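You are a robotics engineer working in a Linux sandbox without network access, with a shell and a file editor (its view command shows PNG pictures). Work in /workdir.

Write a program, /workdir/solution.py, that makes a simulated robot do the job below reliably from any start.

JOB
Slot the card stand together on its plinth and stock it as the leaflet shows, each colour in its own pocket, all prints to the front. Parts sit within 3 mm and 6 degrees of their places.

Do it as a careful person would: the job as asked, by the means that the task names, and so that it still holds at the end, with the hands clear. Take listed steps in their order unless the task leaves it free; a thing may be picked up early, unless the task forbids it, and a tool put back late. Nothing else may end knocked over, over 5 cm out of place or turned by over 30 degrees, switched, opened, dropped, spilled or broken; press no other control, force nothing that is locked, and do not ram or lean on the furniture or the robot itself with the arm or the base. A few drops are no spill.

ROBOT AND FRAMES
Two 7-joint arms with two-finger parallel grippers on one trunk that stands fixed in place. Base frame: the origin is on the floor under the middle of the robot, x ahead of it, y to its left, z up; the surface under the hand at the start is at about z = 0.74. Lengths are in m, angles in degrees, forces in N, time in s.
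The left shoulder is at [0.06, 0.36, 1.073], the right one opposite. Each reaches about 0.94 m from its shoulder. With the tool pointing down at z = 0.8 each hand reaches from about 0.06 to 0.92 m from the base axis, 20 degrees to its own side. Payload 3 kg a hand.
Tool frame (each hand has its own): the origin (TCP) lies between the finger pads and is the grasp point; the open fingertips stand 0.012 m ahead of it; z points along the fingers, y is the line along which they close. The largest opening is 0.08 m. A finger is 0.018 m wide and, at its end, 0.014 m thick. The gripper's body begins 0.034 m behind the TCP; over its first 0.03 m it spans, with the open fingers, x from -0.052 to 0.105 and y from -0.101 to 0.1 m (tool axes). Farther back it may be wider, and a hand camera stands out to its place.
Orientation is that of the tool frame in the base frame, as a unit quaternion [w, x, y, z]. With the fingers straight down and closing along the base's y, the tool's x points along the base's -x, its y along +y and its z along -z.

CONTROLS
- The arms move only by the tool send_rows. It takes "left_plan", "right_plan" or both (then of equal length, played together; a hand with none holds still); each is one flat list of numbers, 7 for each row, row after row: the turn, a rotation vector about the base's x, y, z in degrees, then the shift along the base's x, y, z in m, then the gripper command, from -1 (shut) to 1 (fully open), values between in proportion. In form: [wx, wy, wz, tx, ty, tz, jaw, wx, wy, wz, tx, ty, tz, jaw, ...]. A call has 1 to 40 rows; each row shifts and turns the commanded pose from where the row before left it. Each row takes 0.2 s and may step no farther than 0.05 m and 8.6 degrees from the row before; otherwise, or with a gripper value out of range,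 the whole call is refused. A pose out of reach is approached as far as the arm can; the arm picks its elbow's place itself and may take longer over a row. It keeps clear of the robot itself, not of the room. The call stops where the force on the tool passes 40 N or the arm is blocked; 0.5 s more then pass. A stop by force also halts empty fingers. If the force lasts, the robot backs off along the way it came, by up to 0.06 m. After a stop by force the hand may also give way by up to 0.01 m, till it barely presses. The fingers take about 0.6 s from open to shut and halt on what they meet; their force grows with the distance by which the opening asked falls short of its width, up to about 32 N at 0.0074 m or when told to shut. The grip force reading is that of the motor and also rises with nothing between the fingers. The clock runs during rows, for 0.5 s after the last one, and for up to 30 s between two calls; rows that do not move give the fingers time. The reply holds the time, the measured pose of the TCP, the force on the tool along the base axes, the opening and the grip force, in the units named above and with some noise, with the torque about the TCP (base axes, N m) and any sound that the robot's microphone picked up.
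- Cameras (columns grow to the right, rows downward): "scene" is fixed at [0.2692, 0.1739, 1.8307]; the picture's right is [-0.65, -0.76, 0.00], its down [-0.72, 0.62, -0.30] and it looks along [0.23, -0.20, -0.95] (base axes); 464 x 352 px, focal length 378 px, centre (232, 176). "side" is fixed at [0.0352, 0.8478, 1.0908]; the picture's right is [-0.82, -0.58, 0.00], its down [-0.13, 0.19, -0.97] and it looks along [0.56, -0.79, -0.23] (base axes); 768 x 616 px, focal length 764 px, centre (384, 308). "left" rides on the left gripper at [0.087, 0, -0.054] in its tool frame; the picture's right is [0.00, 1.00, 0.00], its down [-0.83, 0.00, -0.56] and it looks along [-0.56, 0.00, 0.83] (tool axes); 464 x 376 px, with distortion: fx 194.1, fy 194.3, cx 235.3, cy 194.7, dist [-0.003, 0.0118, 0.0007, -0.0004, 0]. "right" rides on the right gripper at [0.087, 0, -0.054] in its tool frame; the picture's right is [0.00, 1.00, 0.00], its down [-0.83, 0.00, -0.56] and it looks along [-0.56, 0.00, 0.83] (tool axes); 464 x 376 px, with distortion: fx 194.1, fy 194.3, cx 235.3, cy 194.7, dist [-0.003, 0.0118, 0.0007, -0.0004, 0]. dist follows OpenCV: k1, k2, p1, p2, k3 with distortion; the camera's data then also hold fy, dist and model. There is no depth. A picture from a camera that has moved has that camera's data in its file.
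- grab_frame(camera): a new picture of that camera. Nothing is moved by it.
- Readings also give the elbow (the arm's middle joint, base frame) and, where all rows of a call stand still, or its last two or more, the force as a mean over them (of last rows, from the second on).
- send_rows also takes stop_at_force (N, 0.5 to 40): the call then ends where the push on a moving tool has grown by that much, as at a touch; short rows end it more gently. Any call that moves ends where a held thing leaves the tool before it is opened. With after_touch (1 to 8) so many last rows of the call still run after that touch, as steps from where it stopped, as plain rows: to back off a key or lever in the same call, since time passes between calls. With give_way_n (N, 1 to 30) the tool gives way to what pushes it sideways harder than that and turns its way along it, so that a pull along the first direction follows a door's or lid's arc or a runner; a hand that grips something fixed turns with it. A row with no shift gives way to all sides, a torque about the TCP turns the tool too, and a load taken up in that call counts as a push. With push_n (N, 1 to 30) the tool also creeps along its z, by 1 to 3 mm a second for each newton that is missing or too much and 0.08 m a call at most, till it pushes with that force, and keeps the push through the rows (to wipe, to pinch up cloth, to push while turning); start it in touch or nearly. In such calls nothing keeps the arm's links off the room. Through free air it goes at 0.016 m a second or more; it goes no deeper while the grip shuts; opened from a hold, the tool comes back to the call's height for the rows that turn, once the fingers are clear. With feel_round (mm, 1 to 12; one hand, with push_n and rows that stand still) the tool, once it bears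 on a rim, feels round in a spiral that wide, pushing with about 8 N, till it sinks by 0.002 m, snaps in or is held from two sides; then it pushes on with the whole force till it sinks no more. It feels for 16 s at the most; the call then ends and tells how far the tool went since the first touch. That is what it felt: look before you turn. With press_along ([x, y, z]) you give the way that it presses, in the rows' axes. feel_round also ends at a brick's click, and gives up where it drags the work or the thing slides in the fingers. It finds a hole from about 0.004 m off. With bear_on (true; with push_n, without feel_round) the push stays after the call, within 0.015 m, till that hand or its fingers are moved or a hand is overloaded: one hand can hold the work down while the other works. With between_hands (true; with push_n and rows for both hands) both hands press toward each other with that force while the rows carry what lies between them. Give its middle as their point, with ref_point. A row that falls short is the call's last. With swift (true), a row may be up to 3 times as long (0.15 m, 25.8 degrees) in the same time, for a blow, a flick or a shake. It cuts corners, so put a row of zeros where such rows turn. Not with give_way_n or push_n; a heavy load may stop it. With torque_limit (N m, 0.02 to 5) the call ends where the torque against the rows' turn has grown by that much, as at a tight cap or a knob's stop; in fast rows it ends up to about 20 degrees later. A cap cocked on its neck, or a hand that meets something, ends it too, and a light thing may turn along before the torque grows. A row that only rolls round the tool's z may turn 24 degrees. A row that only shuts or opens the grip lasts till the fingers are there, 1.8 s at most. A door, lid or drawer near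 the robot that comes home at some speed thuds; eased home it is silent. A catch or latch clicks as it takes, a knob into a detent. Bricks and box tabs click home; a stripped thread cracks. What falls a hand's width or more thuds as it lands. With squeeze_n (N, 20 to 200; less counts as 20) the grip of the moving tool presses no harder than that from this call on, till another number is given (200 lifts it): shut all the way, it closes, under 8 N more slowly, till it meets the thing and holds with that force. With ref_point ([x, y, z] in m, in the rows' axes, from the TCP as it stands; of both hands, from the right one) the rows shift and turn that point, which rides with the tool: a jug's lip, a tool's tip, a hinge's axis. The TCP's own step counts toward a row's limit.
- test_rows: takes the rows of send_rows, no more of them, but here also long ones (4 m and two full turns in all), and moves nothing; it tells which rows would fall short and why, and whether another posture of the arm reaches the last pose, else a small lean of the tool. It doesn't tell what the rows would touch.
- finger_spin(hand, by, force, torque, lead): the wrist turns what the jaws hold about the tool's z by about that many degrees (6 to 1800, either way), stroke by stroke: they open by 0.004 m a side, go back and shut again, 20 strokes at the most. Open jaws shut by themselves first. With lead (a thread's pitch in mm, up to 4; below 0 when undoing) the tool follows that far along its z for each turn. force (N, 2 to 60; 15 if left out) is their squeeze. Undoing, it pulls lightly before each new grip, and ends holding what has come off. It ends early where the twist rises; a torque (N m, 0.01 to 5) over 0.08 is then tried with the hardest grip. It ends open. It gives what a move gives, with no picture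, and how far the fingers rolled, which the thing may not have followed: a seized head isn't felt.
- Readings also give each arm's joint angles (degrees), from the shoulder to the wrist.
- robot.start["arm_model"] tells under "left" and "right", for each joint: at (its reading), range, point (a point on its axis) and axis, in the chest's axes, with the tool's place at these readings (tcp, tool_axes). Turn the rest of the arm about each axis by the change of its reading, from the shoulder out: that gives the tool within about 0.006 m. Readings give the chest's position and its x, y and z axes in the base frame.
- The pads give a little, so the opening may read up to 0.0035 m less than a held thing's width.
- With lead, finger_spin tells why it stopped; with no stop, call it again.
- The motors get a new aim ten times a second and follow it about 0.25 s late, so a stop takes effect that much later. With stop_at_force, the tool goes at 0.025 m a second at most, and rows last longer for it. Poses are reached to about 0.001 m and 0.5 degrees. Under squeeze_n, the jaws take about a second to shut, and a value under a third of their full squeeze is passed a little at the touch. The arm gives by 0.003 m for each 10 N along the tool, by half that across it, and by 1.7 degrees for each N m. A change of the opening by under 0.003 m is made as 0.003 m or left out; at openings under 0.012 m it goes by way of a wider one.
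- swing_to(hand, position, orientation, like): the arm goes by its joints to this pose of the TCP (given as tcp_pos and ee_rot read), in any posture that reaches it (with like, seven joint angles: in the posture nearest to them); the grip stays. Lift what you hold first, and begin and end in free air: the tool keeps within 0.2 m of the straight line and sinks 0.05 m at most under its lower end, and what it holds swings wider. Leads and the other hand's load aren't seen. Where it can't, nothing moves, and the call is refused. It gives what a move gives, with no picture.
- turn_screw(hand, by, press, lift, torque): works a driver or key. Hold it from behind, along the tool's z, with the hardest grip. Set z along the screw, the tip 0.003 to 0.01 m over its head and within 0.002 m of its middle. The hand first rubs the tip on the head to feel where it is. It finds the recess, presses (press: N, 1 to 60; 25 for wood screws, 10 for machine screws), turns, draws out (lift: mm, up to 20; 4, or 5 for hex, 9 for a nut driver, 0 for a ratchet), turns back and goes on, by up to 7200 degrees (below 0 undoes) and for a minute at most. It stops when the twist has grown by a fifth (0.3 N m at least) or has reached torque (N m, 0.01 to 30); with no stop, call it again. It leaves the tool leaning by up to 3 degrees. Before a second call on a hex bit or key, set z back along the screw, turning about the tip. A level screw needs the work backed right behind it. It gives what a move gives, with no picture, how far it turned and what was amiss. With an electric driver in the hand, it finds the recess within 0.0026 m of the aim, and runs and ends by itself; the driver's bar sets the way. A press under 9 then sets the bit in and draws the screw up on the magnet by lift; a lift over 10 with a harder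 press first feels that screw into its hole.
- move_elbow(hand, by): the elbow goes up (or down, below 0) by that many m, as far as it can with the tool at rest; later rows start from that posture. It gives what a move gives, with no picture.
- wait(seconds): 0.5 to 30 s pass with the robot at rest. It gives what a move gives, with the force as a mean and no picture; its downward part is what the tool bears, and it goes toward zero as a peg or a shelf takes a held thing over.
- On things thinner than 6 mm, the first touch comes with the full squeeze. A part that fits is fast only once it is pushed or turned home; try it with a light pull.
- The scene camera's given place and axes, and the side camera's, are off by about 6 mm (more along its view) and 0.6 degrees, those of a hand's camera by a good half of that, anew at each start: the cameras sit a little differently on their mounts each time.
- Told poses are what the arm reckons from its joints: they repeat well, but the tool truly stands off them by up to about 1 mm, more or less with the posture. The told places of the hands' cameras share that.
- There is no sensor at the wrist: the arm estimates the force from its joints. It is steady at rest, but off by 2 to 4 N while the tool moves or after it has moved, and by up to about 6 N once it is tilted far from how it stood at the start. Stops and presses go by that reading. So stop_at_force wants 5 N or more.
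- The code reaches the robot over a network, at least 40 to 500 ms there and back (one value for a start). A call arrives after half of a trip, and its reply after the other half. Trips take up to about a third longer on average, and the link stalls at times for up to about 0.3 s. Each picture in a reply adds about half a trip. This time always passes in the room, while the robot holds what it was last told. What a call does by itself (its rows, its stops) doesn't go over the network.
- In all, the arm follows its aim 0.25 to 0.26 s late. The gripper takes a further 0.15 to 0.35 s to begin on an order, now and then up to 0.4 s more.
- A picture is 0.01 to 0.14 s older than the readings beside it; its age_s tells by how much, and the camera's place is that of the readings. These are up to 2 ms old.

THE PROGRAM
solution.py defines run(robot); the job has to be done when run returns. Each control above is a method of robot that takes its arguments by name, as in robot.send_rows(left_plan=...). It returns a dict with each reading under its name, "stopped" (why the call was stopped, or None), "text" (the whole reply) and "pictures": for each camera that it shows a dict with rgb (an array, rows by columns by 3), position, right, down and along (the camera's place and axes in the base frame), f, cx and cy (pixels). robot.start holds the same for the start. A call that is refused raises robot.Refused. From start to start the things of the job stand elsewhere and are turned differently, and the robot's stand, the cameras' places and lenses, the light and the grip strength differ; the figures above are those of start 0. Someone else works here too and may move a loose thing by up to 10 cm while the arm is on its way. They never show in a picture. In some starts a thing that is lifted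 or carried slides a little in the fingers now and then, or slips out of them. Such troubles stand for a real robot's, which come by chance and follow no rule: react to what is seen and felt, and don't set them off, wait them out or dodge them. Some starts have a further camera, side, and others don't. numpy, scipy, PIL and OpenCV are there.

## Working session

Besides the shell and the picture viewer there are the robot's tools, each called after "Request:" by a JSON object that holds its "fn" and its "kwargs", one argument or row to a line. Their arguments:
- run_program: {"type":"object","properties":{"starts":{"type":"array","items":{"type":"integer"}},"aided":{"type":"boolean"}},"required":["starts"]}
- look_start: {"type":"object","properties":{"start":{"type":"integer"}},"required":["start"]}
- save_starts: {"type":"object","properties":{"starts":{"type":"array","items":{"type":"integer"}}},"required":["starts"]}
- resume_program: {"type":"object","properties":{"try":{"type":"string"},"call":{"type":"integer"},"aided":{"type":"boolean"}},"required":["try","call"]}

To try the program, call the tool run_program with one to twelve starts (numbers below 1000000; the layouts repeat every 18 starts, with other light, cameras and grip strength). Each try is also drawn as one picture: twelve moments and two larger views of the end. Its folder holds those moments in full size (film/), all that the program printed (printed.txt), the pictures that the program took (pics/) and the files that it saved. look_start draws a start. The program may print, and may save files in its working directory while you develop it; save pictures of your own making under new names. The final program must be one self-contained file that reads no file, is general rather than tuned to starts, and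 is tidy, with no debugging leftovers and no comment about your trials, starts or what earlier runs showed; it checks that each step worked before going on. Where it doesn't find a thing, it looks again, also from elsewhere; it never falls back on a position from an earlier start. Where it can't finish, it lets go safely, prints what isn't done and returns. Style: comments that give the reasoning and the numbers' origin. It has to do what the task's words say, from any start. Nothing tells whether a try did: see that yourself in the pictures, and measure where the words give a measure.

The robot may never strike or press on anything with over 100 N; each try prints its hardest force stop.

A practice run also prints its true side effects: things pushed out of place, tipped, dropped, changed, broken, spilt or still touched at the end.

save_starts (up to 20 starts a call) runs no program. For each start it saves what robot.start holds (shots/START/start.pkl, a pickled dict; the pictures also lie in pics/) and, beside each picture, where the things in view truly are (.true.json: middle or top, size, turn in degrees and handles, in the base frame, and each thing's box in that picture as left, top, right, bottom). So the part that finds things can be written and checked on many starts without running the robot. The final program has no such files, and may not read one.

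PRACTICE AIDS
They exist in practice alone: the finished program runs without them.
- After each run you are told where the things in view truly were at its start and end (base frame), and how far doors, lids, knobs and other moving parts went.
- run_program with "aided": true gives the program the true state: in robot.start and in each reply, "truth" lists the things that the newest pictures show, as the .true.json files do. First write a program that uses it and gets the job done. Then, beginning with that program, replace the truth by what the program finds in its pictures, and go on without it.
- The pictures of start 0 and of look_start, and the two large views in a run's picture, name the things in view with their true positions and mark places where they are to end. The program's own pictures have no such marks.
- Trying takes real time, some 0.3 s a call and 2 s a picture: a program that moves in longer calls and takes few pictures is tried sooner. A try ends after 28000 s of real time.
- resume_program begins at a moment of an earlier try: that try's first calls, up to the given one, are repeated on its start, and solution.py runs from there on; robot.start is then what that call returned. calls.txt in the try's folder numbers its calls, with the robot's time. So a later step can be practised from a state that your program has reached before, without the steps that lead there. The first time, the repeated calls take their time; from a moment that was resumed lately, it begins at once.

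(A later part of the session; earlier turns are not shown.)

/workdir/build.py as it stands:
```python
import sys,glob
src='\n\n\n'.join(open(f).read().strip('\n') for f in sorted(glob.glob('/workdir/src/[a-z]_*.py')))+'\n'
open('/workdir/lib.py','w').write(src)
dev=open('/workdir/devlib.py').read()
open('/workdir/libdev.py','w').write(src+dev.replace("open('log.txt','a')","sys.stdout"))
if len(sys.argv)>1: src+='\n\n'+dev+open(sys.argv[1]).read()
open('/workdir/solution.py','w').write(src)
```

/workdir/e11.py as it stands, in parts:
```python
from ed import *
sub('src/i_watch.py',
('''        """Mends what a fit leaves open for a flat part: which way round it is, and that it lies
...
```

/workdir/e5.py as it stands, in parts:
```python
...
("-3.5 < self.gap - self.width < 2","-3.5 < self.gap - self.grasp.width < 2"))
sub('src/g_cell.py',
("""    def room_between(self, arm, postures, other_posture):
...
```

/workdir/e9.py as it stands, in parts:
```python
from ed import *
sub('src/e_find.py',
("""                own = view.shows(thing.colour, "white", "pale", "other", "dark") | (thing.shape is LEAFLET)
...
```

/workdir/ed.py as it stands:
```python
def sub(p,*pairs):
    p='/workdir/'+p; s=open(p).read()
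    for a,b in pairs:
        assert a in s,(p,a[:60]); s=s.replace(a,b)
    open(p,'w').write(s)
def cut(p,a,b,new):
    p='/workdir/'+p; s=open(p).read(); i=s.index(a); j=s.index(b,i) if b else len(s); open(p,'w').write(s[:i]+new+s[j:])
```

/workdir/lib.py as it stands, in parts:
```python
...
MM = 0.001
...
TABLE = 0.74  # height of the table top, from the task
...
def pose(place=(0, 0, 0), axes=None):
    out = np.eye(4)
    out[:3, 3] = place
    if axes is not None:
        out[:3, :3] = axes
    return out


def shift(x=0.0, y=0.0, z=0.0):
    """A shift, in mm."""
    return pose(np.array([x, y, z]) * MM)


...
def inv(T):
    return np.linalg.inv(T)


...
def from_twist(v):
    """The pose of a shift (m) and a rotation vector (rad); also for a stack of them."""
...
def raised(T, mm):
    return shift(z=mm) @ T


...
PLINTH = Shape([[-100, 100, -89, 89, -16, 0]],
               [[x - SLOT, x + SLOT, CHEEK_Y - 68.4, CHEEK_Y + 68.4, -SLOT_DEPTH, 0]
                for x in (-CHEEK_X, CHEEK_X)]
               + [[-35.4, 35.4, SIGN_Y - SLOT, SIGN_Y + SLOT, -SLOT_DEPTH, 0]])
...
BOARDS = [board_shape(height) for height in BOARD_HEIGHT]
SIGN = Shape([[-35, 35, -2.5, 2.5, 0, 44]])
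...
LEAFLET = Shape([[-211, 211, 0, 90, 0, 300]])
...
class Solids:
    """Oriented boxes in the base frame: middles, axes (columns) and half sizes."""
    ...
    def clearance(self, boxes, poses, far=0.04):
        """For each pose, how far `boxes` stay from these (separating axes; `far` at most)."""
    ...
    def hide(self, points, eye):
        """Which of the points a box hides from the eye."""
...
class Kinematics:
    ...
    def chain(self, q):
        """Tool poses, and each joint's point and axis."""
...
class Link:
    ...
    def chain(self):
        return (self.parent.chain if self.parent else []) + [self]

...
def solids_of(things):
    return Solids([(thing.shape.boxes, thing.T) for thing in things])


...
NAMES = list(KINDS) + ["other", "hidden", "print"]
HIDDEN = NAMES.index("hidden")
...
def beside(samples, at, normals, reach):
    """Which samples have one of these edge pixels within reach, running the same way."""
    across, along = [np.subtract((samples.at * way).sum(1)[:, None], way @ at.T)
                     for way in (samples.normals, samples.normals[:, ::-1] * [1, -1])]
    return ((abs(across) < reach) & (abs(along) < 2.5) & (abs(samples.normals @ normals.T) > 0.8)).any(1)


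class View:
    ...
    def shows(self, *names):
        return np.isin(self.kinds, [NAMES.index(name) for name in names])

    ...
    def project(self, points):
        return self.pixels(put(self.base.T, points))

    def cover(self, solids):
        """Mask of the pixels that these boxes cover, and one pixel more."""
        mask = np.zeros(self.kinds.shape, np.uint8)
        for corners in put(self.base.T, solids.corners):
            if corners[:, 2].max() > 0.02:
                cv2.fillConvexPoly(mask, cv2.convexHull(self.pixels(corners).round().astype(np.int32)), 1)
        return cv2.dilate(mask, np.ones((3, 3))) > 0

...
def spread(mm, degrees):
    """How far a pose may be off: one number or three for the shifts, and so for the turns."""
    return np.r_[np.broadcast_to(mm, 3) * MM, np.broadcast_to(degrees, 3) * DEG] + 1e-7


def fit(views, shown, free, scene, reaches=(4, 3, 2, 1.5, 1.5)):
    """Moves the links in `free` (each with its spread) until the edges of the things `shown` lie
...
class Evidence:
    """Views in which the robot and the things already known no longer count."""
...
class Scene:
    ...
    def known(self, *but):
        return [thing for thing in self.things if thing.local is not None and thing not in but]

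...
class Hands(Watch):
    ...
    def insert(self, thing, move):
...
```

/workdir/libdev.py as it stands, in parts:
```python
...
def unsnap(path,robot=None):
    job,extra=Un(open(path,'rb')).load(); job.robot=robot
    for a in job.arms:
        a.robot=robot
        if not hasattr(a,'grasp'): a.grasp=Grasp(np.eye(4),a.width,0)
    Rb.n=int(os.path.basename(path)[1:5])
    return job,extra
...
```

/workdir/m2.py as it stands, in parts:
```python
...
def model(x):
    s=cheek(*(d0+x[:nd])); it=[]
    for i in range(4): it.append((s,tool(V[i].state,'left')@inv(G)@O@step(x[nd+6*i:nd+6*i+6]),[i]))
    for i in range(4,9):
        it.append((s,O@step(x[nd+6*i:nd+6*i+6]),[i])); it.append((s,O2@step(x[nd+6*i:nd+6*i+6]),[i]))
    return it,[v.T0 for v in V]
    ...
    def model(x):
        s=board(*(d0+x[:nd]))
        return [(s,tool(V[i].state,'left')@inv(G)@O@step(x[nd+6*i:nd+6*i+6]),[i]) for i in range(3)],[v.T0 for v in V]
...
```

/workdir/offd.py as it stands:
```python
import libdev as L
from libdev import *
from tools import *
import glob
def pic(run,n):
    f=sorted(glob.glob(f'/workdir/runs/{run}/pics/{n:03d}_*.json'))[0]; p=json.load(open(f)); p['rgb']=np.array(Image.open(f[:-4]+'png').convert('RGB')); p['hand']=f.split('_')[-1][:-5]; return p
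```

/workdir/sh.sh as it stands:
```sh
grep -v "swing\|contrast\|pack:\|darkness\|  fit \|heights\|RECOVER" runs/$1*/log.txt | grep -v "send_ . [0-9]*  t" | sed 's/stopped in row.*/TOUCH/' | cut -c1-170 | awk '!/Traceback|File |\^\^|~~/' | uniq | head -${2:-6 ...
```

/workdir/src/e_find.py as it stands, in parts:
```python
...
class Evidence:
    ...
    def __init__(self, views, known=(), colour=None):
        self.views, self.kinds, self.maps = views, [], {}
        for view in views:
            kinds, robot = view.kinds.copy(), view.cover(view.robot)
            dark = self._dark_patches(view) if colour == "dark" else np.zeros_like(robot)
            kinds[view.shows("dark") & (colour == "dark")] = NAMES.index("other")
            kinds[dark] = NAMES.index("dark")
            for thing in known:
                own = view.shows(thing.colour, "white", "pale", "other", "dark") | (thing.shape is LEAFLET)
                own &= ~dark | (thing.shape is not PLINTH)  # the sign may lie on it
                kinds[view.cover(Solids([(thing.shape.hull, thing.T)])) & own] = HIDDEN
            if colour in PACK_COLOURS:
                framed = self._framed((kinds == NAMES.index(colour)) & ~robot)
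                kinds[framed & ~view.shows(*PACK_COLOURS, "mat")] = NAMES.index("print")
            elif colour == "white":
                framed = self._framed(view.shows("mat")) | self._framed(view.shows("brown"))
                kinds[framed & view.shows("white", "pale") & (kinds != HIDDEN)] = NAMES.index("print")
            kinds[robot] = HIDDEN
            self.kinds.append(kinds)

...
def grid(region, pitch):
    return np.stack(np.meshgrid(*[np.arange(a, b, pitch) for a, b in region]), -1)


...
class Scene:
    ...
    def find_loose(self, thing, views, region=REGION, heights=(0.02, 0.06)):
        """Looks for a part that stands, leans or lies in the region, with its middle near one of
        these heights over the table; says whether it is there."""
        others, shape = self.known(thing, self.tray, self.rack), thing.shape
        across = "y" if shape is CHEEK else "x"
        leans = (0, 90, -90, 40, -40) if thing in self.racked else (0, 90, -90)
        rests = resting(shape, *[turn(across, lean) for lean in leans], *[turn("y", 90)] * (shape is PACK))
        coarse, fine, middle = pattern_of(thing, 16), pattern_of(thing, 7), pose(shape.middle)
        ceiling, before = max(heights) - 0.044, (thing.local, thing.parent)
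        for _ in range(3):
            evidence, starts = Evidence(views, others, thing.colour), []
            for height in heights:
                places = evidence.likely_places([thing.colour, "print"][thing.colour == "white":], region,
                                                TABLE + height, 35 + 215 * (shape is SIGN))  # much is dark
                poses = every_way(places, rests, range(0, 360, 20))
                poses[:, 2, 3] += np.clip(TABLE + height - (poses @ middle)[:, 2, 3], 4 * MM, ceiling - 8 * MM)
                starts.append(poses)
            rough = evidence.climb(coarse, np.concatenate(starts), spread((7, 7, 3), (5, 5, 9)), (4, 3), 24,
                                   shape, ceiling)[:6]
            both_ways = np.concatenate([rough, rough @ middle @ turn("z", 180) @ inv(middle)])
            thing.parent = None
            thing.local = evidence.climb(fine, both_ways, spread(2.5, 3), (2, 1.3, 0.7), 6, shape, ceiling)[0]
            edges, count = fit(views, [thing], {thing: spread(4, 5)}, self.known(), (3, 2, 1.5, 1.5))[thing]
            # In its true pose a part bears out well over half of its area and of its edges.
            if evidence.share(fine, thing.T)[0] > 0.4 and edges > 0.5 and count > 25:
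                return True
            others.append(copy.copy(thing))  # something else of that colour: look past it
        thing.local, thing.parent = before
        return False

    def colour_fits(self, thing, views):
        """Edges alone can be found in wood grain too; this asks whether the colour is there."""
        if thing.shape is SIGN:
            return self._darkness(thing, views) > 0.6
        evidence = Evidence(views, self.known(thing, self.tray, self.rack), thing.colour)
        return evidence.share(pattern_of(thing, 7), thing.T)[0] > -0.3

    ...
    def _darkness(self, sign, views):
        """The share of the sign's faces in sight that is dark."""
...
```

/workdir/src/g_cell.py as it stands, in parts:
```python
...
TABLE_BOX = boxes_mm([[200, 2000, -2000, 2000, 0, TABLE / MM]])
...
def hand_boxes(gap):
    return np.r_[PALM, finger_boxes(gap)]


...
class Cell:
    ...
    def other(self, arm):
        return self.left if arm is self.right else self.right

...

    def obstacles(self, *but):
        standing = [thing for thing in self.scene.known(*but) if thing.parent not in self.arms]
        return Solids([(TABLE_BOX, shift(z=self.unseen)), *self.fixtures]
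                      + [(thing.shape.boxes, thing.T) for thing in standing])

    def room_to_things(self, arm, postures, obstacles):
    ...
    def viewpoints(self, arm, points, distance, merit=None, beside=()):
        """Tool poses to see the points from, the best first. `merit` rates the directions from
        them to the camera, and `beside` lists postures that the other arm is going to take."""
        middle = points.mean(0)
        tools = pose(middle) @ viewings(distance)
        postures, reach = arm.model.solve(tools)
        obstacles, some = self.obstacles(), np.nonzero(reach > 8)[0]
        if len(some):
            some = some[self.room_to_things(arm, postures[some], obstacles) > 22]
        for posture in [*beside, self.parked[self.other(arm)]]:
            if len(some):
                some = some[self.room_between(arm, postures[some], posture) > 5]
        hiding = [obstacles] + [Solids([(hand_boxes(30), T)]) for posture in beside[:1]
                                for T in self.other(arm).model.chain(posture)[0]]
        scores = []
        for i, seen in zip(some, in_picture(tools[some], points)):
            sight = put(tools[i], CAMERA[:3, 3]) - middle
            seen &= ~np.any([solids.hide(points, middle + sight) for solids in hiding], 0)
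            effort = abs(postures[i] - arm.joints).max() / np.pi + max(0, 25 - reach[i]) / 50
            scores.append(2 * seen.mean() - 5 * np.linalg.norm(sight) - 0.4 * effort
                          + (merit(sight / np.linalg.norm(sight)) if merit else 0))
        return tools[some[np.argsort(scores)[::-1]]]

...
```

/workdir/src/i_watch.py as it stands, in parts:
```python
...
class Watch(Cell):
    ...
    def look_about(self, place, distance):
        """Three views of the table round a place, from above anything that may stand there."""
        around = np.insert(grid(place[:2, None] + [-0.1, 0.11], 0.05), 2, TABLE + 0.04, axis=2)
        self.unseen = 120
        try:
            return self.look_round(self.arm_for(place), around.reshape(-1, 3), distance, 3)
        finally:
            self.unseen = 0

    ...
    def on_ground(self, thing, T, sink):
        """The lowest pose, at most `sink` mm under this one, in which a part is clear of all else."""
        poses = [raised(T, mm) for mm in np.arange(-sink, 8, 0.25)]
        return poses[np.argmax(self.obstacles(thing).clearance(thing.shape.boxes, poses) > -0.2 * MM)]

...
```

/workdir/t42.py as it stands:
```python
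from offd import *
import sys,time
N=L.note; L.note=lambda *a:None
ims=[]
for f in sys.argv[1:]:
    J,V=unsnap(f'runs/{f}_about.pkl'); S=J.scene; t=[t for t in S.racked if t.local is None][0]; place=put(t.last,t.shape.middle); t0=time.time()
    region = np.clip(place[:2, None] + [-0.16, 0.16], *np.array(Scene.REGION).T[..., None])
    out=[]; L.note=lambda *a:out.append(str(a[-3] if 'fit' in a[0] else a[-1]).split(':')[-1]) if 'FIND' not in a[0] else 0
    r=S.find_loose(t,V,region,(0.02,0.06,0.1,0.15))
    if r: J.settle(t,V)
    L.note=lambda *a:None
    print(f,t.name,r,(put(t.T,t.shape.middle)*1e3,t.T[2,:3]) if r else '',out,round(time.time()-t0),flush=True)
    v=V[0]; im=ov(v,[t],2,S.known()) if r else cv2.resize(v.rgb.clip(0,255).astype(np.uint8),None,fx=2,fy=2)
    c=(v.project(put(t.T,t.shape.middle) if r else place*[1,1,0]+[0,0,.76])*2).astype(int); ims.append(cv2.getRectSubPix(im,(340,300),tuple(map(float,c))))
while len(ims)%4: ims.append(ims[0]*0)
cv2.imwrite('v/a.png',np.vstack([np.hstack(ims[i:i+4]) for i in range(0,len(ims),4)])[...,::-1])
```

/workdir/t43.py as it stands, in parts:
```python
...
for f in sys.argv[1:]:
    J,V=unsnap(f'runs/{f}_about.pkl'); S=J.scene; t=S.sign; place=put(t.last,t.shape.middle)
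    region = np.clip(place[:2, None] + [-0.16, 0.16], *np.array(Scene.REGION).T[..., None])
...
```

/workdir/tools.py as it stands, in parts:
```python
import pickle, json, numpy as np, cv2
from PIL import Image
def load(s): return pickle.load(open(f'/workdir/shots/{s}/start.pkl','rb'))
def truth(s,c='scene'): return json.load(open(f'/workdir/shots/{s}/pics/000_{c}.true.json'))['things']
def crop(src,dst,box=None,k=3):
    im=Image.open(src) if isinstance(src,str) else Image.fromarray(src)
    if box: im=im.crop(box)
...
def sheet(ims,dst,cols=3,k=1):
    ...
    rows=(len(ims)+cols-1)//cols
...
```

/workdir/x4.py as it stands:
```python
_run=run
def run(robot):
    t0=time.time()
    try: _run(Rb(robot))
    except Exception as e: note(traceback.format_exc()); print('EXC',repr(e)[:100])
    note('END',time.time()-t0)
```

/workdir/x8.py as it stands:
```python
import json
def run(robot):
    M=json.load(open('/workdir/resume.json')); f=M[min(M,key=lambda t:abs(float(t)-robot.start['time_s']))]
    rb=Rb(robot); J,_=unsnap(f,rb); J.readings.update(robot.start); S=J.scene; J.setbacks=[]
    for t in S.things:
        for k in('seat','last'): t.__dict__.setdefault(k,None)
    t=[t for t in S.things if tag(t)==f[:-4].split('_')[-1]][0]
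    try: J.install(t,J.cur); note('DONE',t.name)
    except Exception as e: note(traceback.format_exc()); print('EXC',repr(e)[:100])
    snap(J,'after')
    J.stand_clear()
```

```bash
cd /workdir && cat > e13.py <<'EOF'
from ed import *
sub('src/e_find.py',
("""            for thing in known:
                own = view.shows(thing.colour, "white", "pale", "other", "dark") | (thing.shape is LEAFLET)
                own &= ~dark | (thing.shape is not PLINTH)  # the sign may lie on it
                kinds[view.cover(Solids([(thing.shape.hull, thing.T)])) & own] = HIDDEN
""","""            # The sign may lie on the plinth or lean on the front board; on all else, dark is shadow.
            order = {PLINTH: 0, BOARDS[0]: 2, SIGN: 3}
            for thing in sorted(known, key=lambda thing: order.get(thing.shape, 1)):
                covered = view.cover(Solids([(thing.shape.hull, thing.T)]))
                own = view.shows(thing.colour, "white", "pale", "other", "dark") | (thing.shape is LEAFLET)
                kinds[covered & own] = HIDDEN
                if thing.shape in (PLINTH, BOARDS[0]):
                    kinds[covered & dark] = NAMES.index("dark")
"""),
("leans = (0, 90, -90, 40, -40) if","leans = (0, 90, -90, 30, -30, 60, -60) if"))
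EOF
python e13.py && python build.py x4.py && ls runs/034_start55/*about* | xargs -n1 basename | tr '\n' ' ' && sed -i 's/\[t for t in S.racked if t.local is None\]\[0\]/S.sign/; s/,out,round/,[o for o in out if "\/" in o],round/' t42.py && python t42.py $(ls runs/034_start55/*about* | head -7 | sed 's/runs.//; s/_about.pkl//') 027_start55/s0523 027_start55/s0533 028_start61/s0426 023_start44/s0588 023_start44/s0596 023_start49/s0507 023_start49/s0513 033_start49/s0575 028_start63/s0404 | cut -c1-200
```

```text
s0598_about.pkl s0621_about.pkl s0629_about.pkl s0640_about.pkl s0648_about.pkl s0707_about.pkl s0722_about.pkl s0731_about.pkl 034_start55/s0598 price sign True (array([468.24, -66.06, 775.16]), array([ 0.19, -0.59,  0.79])) ['0.62/56', '0.59/56'] 2
034_start55/s0621 price sign True (array([ 482.95, -106.94,  759.24]), array([-0.23, -0.96,  0.16])) ['0.67/9', '0.45/11', '0.52/27', '0.54/26'] 5
034_start55/s0629 price sign True (array([472.17, -65.48, 756.27]), array([-0.,  1., -0.])) ['0.76/58', '0.76/58', '0.72/50', '0.53/43'] 2
034_start55/s0640 price sign True (array([472.02, -65.63, 757.26]), array([0., 1., 0.])) ['0.69/29', '0.70/30', '0.78/32', '0.74/23'] 2
034_start55/s0648 price sign True (array([473.35, -68.32, 759.5 ]), array([ 0., -1., -0.])) ['0.69/39', '0.71/35', '0.38/24', '0.68/37'] 2
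034_start55/s0707 price sign True (array([472.21, -66.58, 760.27]), array([-0.  ,  0.97,  0.25])) ['0.87/46', '0.84/45'] 2
034_start55/s0722 price sign False  ['0.50/2', '0.88/8'] 4
027_start55/s0523 price sign True (array([469.67, -66.27, 771.08]), array([ 0.18, -0.7 ,  0.69])) ['0.72/53', '0.71/52'] 2
027_start55/s0533 price sign True (array([449.05, -56.25, 783.11]), array([ 0.06, -0.69,  0.72])) ['0.80/46', '0.82/39'] 1
028_start61/s0426 price sign True (array([602.2 , 144.29, 742.52]), array([ 0., -1., -0.])) ['0.83/83', '0.83/83', '0.80/84', '0.80/84'] 2
023_start44/s0588 price sign True (array([ 396.12, -179.56,  750.38]), array([-0., -1.,  0.])) ['1.00/62', '1.00/62', '1.00/62', '1.00/62'] 2
023_start44/s0596 price sign True (array([ 395.86, -179.79,  750.37]), array([-0., -1.,  0.])) ['0.83/132', '0.84/132', '0.90/115', '0.88/137'] 2
023_start49/s0507 price sign True (array([444.74,  67.68, 758.34]), array([-0., -1.,  0.])) ['0.97/58', '0.97/58', '0.98/54', '0.98/54'] 2
023_start49/s0513 price sign True (array([445.52,  68.57, 758.45]), array([ 0., -1.,  0.])) ['1.00/52', '0.98/56', '0.86/73', '0.86/73'] 3
033_start49/s0575 price sign True (array([450.47,  66.38, 748.97]), array([-0., -1., -0.])) ['0.93/41', '0.81/32', '0.80/5', '0.67/49'] 2
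028_start63/s0404 price sign True (array([ 389.9 , -167.4 ,  750.39]), array([ 0.,  1., -0.])) ['0.96/84', '0.98/86', '0.84/86', '0.84/86'] 2
```

```bash
cd /workdir && cat > t46.py <<'EOF'
from offd import *
import sys
L.note=lambda *a:None
rows=[]
for f in sys.argv[1:]:
    J,V=unsnap(f'runs/{f}_about.pkl'); S=J.scene; t=S.sign; t.local=None; place=np.array([.467,-.067,.771])
    E=Evidence(V,S.known(t,S.tray,S.rack),'dark'); row=[]
    for v,k in zip(V,E.kinds):
        im=v.rgb.clip(0,255).astype(np.uint8); c=tuple(map(float,v.project(place))); a=cv2.getRectSubPix(im,(120,110),c)
        im[k==NAMES.index('dark')]=(255,0,0); im[k==HIDDEN]//=3
        row+=[a,cv2.getRectSubPix(im,(120,110),c)]
    rows.append(np.hstack(row))
cv2.imwrite('v/a.png',cv2.resize(np.vstack(rows)[...,::-1],None,fx=1.6,fy=1.6))
EOF
python t46.py 034_start55/s0598 034_start55/s0621 034_start55/s0629 034_start55/s0707
```

```text
(no output)
```

View /workdir/v/a.png

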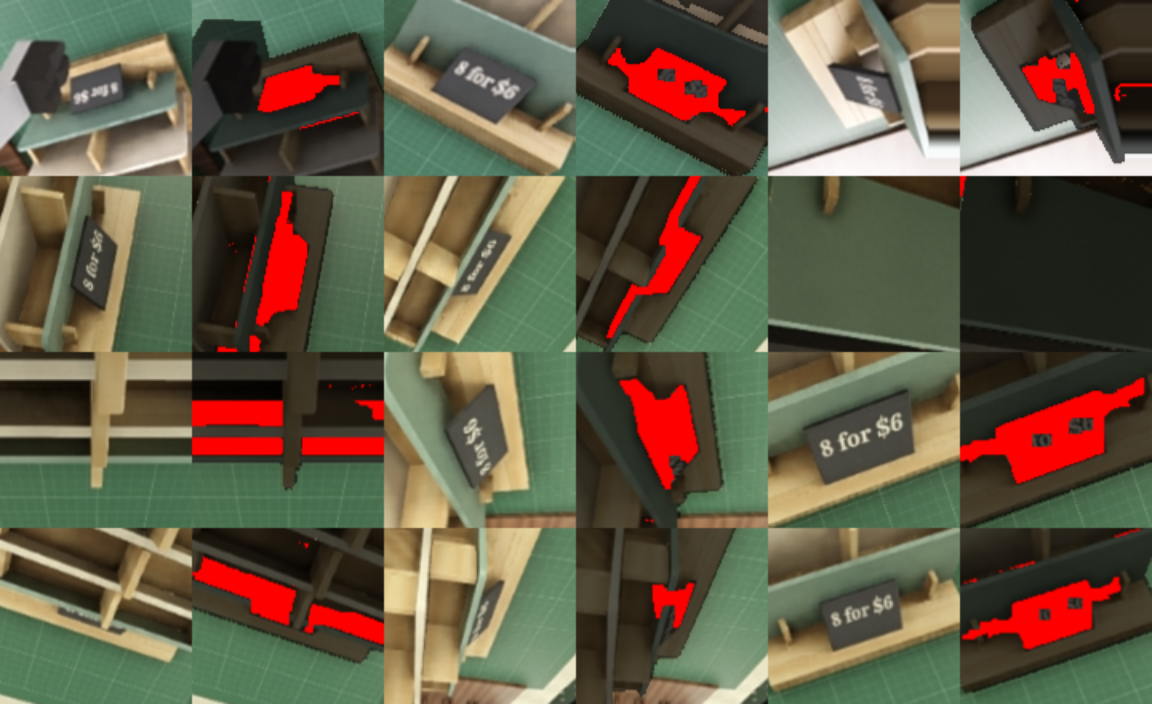

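```bash
cd /workdir && cat > e14.py <<'EOF'
from ed import *
sub('src/e_find.py',
("""            edges, count = fit(views, [thing], {thing: spread(4, 5)}, self.known(), (3, 2, 1.5, 1.5))[thing]
""","""            edges, count = self._polish(thing, views)
"""),
('''    def colour_fits(self''','''    def _polish(self, thing, views):
        """Fits a part's edges, and returns the share borne out and their number. Shadows lead the
        fit of a flat part astray, so a weak one is begun anew from poses round the best so far."""
        random, middle = np.random.default_rng(0), pose(thing.shape.middle)
        others, best = solids_of(self.known(thing)), (-np.inf,)
        for _ in range(120 if thing in self.racked else 1):
            share, count = fit(views, [thing], {thing: spread(4, 5)}, self.known(), (3, 2, 1.5, 1.5))[thing]
            inside = max(-others.clearance(thing.shape.boxes, thing.T)[0] / MM - 2, 0)
            best = max(best, ((share - 0.5) * count - 5 * inside, share, count, thing.local), key=lambda b: b[0])
            if best[1] > 0.9 and best[2] > 60:
                break
            thing.local = best[3] @ middle @ from_twist(random.normal(size=6) * spread(5, 10)) @ inv(middle)
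        thing.local = best[3]
        return best[1:3]

    def colour_fits(self'''))
sub('src/i_watch.py',
('''        poses = [raised(T, mm) for mm in np.arange(-sink, 8, 0.25)]
''','''        poses = [raised(T, mm) for mm in np.arange(-sink, 16, 0.25)]
'''))
EOF
python e14.py && python build.py x4.py && sed -i 's/\[o for o in out if "\/" in o\]/[o for o in out if "\/" in o][-1:],len(out)/' t42.py && python t42.py $(ls runs/034_start55/*about* | head -7 | sed 's/runs.//; s/_about.pkl//') 027_start55/s0523 027_start55/s0533 028_start61/s0426 023_start44/s0596 023_start49/s0513 033_start49/s0575 024_start6/s0132 | cut -c1-200
```

```text
034_start55/s0598 price sign True (array([467.79, -66.33, 772.78]), array([-0.01, -0.64,  0.77])) ['0.86/76'] 125 31
034_start55/s0621 price sign False  ['0.61/74'] 323 82
034_start55/s0629 price sign True (array([472.29, -72.83, 758.5 ]), array([ 0.07,  1.  , -0.01])) ['0.67/51'] 127 40
034_start55/s0640 price sign True (array([472.49, -67.02, 749.3 ]), array([-0.,  1., -0.])) ['0.87/30'] 125 31
034_start55/s0648 price sign False  ['0.48/67'] 357 137
034_start55/s0707 price sign True (array([474.05, -66.61, 759.25]), array([ 0.,  1., -0.])) ['0.84/32'] 117 41
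034_start55/s0722 price sign True (array([468.48, -57.36, 751.72]), array([ 0.,  1., -0.])) ['0.55/40'] 127 33
027_start55/s0523 price sign True (array([465.02, -66.19, 775.57]), array([-0.13, -0.7 ,  0.7 ])) ['0.72/95'] 125 27
027_start55/s0533 price sign True (array([443.93, -55.23, 781.91]), array([ 0.03, -0.66,  0.75])) ['0.79/53'] 125 23
028_start61/s0426 price sign True (array([602.2 , 144.29, 742.52]), array([ 0., -1., -0.])) ['0.80/84'] 127 39
023_start44/s0596 price sign True (array([ 395.86, -179.79,  750.37]), array([-0., -1.,  0.])) ['0.88/137'] 126 49
023_start49/s0513 price sign True (array([445.52,  68.56, 758.44]), array([ 0., -1.,  0.])) ['0.88/73'] 9 3
033_start49/s0575 price sign True (array([449.21,  65.78, 758.8 ]), array([-0., -1.,  0.])) ['0.83/54'] 19 7
024_start6/s0132 price sign True (array([488.25,  52.59, 758.18]), array([0., 1., 0.])) ['0.77/137'] 127 26
```

```bash
cd /workdir && cat > e15.py <<'EOF'
from ed import *
import re
s=open('src/e_find.py').read()
a,b=s.index('    def _polish('),s.index('    def colour_fits(')
s=s[:a]+s[b:]
s=s.replace("            edges, count = self._polish(thing, views)\n","            edges, count = fit(views, [thing], {thing: spread(4, 5)}, self.known(), (3, 2, 1.5, 1.5))[thing]\n")
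open('src/e_find.py','w').write(s)
sub('src/g_cell.py',
('''    def obstacles(self, *but):
        standing = [thing for thing in self.scene.known(*but) if thing.parent not in self.arms]
        return Solids([(TABLE_BOX, shift(z=self.unseen)), *self.fixtures]
                      + [(thing.shape.boxes, thing.T) for thing in standing])
''','''    def standing(self, *but):
        return [(thing.shape.boxes, thing.T) for thing in self.scene.known(*but) if thing.parent not in self.arms]

    def obstacles(self, *but):
        return Solids([(TABLE_BOX, shift(z=self.unseen))] + self.fixtures + self.standing(*but))
'''),
('''        hiding = [obstacles] + [Solids([(hand_boxes(30), T)]) for posture in beside[:1]
                                for T in self.other(arm).model.chain(posture)[0]]
''','''        hiding = Solids(self.standing() + [(hand_boxes(30), self.other(arm).model.chain(posture)[0][0])
                                           for posture in beside[:1]])
'''),
('''            seen &= ~np.any([solids.hide(points, middle + sight) for solids in hiding], 0)
''','''            seen &= ~hiding.hide(points, middle + sight)
'''))
sub('src/i_watch.py',
('''        around = np.insert(grid(place[:2, None] + [-0.1, 0.11], 0.05), 2, TABLE + 0.04, axis=2)
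''','''        span = distance - 0.18  # of the table that a view takes in, to either side
        around = np.insert(grid(place[:2, None] + [-span, 1.1 * span], span / 2), 2, TABLE + 0.025, axis=2)
'''))
EOF
python e15.py && python build.py x4.py && python smoke.py "[0]" | tail -2 && python build.py x8.py
```

```text
0 ok 399 calls [] [] 57
```

Request:
{"fn": "resume_program", "kwargs": {
  "try": "027_start55",
  "call": 585
}}

```text
start 55: the program ran to its end; ended at 1796 s after 274 calls; force stops 0; side effects: none; picture: runs/035_start55/film.png
truly, at the start (base frame, m): card stand plinth middle [0.528, -0.066, 0.748], turned -90.0 degrees; price sign middle [0.383, 0.251, 0.77], turned -96.0 degrees; low cross board middle [0.428, 0.246, 0.777], turned -96.0 degrees; cross board middle [0.473, 0.241, 0.792], turned -96.0 degrees; cross board middle [0.518, 0.236, 0.792], turned -96.0 degrees; tall cross board middle [0.562, 0.231, 0.797], turned -96.0 degrees; stepped cheek middle [0.607, 0.226, 0.802], turned -96.0 degrees; stepped cheek middle [0.652, 0.221, 0.802], turned -96.0 degrees; pocket shelf middle [0.345, -0.36, 0.778], turned -90.0 degrees; pocket shelf middle [0.404, -0.36, 0.778], turned -90.0 degrees; pocket shelf middle [0.463, -0.36, 0.778], turned -90.0 degrees; note card pack middle [0.624, -0.543, 0.752], turned -2.0 degrees; note card pack middle [0.701, -0.405, 0.79], turned 46.0 degrees; note card pack middle [0.525, -0.472, 0.798], turned 75.0 degrees; note card pack middle [0.791, -0.304, 0.79], turned 0.0 degrees; note card pack middle [0.578, -0.304, 0.798], turned -90.0 degrees
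truly, at the end (base frame, m): card stand plinth middle [0.528, -0.067, 0.748], turned -90.0 degrees; price sign middle [0.454, -0.067, 0.767], turned -90.0 degrees; low cross board middle [0.485, -0.067, 0.787], turned -90.0 degrees; cross board middle [0.521, -0.067, 0.802], turned -90.0 degrees; cross board middle [0.557, -0.067, 0.832], turned -90.0 degrees; tall cross board middle [0.593, -0.067, 0.867], turned -90.0 degrees; stepped cheek middle [0.539, -0.137, 0.799], turned 0.0 degrees; stepped cheek middle [0.539, 0.003, 0.799], turned 0.0 degrees; pocket shelf middle [0.503, -0.067, 0.812], turned 90.0 degrees; pocket shelf middle [0.574, -0.067, 0.872], turned 90.0 degrees; pocket shelf middle [0.538, -0.066, 0.842], turned -90.0 degrees; note card pack middle [0.624, -0.543, 0.752], turned -2.0 degrees; note card pack middle [0.701, -0.405, 0.79], turned 46.0 degrees; note card pack middle [0.525, -0.472, 0.798], turned 75.0 degrees; note card pack middle [0.791, -0.304, 0.79], turned 0.0 degrees; note card pack middle [0.578, -0.304, 0.798], turned -90.0 degrees
```

```bash
cd /workdir && bash sh.sh 035 40
```

```text
[590] ADVANCE price sign
[590]   SEARCH price sign
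[599]    FIND price sign True (array([465.64, -66.04, 773.35]), array([ 0.2 , -0.8 ,  0.57]))
[599] TROUBLE in next_move : there is no way to grasp the price sign
[599]   inspect price sign right
[607]   SEARCH price sign
[613]   RIVAL price sign [-0.09  0.23 10.5  -0.2  -0.09  0.12]
[613]    FIND price sign True (array([472.27, -65.75, 762.69]), array([0.03, 0.99, 0.11]))
[617] TROUBLE in next_move : there is no way to grasp the price sign
[617] ADVANCE price sign
[617] TROUBLE in next_move : there is no way to grasp the price sign
[617]   inspect price sign right
[621]   SEARCH price sign
[628]   RIVAL price sign [-0.02  0.4  10.5  -0.39 -0.06  0.08]
[628]    FIND price sign True (array([472.87, -68.39, 761.52]), array([-0.13, -0.99, -0.04]))
[633] TROUBLE in next_move : there is no way to grasp the price sign
[633] ADVANCE price sign
[633] TROUBLE in next_move : there is no way to grasp the price sign
[633]   inspect price sign right
[639]   SEARCH price sign
[645]    FIND price sign True (array([468.29, -66.3 , 771.16]), array([0.02, 0.7 , 0.71]))
[649]   inspect price sign left
[658]   pick price sign left cost 7.5 w 70 open 80 at [  0.  -11.5  22. ] dir [-0.  1. -0.] lean [ 0.78  0.01 -0.63]
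[665]    send_ l 15 {'stop_at_force': 7} t 1347.6 [460.8 -67.  776.6] F [1.0, -0.7, 1.5] gap 80.0 
[667]    send_ l 1 {'squeeze_n': 200} t 1350.8 [460.7 -67.  776.7] F [0.9, -0.7, 1.6] gap 69.2 
[668]   SETDOWN price sign [ 0.4  -0.31  0.75] [ 0. -1.  0.]
[677]    send_ l 10 {'stop_at_force': 9} t 1372.0 [ 377.1 -299.9  760.8] F [1.1, -1.8, 0.9] gap 69.2 TOUCH
[679] ADVANCE price sign
[679]   inspect price sign left
[684]   SEARCH price sign
[694]    FIND price sign True (array([ 378.81, -300.42,  748.53]), array([-0.01,  1.  ,  0.01]))
[701]   SEARCH price sign
[711]    FIND price sign True (array([ 378.66, -300.79,  748.56]), array([-0.01,  1.  , -0.02]))
[718]   SEARCH price sign
[728]    FIND price sign True (array([ 378.57, -300.29,  749.22]), array([-0.01, -1.  , -0.04]))
[728] TROUBLE in inspect : the price sign does not show clearly
[728] ADVANCE price sign
[728]   inspect price sign left
[735]   pick price sign left cost 8.5 w 70 open 80 at [  0.   -14.39  28.  ] dir [-0.    0.87 -0.5 ] lean [ 0.43 -0.25 -0.87]
[740]    send_ l 15 {'stop_at_force': 7} t 1531.0 [ 374.3 -297.7  763.1] F [2.0, -0.2, 2.6] gap 80.0 TOUCH
```

```bash
cd /workdir && awk -F'[][]' '$2>=679 && $2<=735' runs/035_start55/log.txt | grep "fit\|darkness\|FIND" | cut -c1-130 | head -24; bash sh.sh 035 80 | tail -22 | grep -v send_
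```

```text
[684]     fit 2 price sign:0.95/91 | price sign[-0.66 -0.    1.2   0.    0.13 -0.  ]
[684]     darkness 0.46
[694]     fit 3 price sign:0.84/99 | price sign[-1.26 -0.68 -1.11 -3.31  1.72  0.69]
[694]    FIND price sign True (array([ 378.81, -300.42,  748.53]), array([-0.01,  1.  ,  0.01]))
[694]     fit 3 price sign:0.85/99 | price sign[-0.   -0.01  0.   -0.01  0.    0.  ]
[694]     fit 3 price sign:0.89/100 | price sign[-0.52 -0.    0.08 -0.    0.11  0.  ]
[694]     fit 3 price sign:0.89/100 | price sign[-0.52 -0.    0.08 -0.    0.11  0.  ]
[701]     fit 2 price sign:0.92/90 | price sign[-0.82 -0.    0.45  0.    0.31 -0.  ]
[701]     darkness 0.42
[711]     fit 3 price sign:0.89/99 | price sign[ 1.26 -1.47 -0.67 -5.14 -0.62 -0.88]
[711]    FIND price sign True (array([ 378.66, -300.79,  748.56]), array([-0.01,  1.  , -0.02]))
[711]     fit 3 price sign:0.89/99 | price sign[ 0.01 -0.01  0.   -0.02 -0.   -0.01]
[711]     fit 3 price sign:0.93/98 | price sign[-0.49 -0.    0.17 -0.   -0.14 -0.  ]
[711]     fit 3 price sign:0.93/98 | price sign[-0.49 -0.    0.17 -0.   -0.14 -0.  ]
[718]     fit 2 price sign:0.94/90 | price sign[-0.82 -0.    0.39  0.    0.25 -0.  ]
[718]     darkness 0.58
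[728]     fit 3 price sign:0.94/99 | price sign[ 0.04 -1.36  1.2  -2.45  0.81  1.28]
[728]    FIND price sign True (array([ 378.57, -300.29,  749.22]), array([-0.01, -1.  , -0.04]))
[728]     fit 3 price sign:0.94/99 | price sign[ 0.   -0.01  0.   -0.01  0.    0.  ]
[728]     fit 3 price sign:0.92/98 | price sign[-0.36  0.   -0.08 -0.    0.07  0.  ]
[728]     fit 3 price sign:0.92/98 | price sign[-0.36  0.   -0.08 -0.    0.07  0.  ]
[735]     fit 2 price sign:0.92/90 | price sign[-0.72 -0.    0.23  0.   -0.01 -0.  ]
[735]     darkness 0.62
[735]     fit 2 price sign:0.91/90 | price sign[ 0.02 -0.05  0.    0.01  0.01 -0.14]
[749]   SEARCH price sign
[759]    FIND price sign True (array([ 399.9 , -387.17,  748.97]), array([-0.01,  1.  , -0.01]))
[768]   SEARCH price sign
[779]    FIND price sign True (array([ 399.18, -386.08,  749.41]), array([-0.02,  1.  , -0.01]))
[788]   SEARCH price sign
[799]    FIND price sign True (array([ 399.52, -385.76,  749.75]), array([ 0.01, -1.  ,  0.  ]))
[799] TROUBLE in inspect : the price sign does not show clearly
[799] ADVANCE price sign
[799]   inspect price sign left
[808]   SEARCH price sign
[819]    FIND price sign True (array([ 399.5 , -385.95,  749.64]), array([-0.02, -1.  , -0.01]))
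[828]   pick price sign left cost 9.5 w 70 open 80 at [  0.   -14.39  28.  ] dir [-0.    0.87 -0.5 ] lean [ 0.43 -0.26 -0.87]
[846]    REL price sign [ 0.58 -2.99 32.76 -3.97 -0.67 -0.01] eye [227.41 -33.78 184.19]
[849]   FOOT [ 0. -0.  0. -0. -0. -0.]
[851]    REL price sign [ 3.91 -2.21 18.36  3.84 -0.01 -0.19] eye [227.26 -33.72 184.16]
[857]    REL price sign [-0.05 -0.03 -0.    0.15 -0.18  0.33] eye [227.19 -34.01 184.24]
[857]   inspect price sign left
[859] DONE price sign
```

```bash
cd /workdir && cat > e16.py <<'EOF'
from ed import *
sub('src/e_find.py',
("""            return self._darkness(thing, views) > 0.6
""","""            return self._darkness(thing, views) > (0.6 if thing.parent else 0.3)  # lying, it mirrors the lamps
"""))
EOF
python e16.py && python build.py x4.py && cat tr.sh chk.py | head -60
```

```text
# tr.sh run : troubles, with the part at hand
for d in runs/$1*; do echo "== $d"; awk '/ADVANCE/{p=$3 $4} /TROUBLE|NOT |left the tool|SETDOWN/{s=$0; if(s~/left the tool/ && s!~/TROUBLE|NOT/) s=$1 " SLIP " $7 $8 $9 $10 $11; sub(/TROUBLE in /,"",s); k=s; sub(/^\[[0-9]*\] */,"",k); if(k!=l && s~/^\[/) print p, substr(s,1,'${2:-90}'); l=k}' $d/log.txt | head -${3:-9}; done
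# chk.py RUN 'start: plinth x y yaw  pink x y  yellow ... green' lines on stdin (mm) -> true vs measured pack errors
import sys,re,numpy as np
E=[]
for line in sys.stdin:
    n,*v=line.split(); v=np.array(v,float); p=v[:2]; P=v[3:].reshape(-1,2); a=np.radians(v[2]); R=np.array([[np.cos(a),-np.sin(a)],[np.sin(a),np.cos(a)]])
    e=(P-p)@R-np.array([[-44,-25],[44,-25],[-44,11],[44,11],[-44,47]])
    log=open(f'runs/{sys.argv[1]}_start{n}/log.txt').read(); out=[]
    for c,t in zip(('pink','yellow','blue','red','green'),e):
        m=np.array(re.findall(f'REL {c} pack \\[([^]]*)\\]',log)[-1].split(),float)[:2]; out.append('%4.1f,%4.1f(%4.1f,%4.1f)'%(*t,*m)); E.append([*t,*m])
    print(n,' '.join(out))
E=np.array(E); print('true sd',E[:,:2].std(0).round(2),'mean',E[:,:2].mean(0).round(2),'meas-true sd',(E[:,2:]-E[:,:2]).std(0).round(2),(E[:,2:]-E[:,:2]).mean(0).round(2))
```

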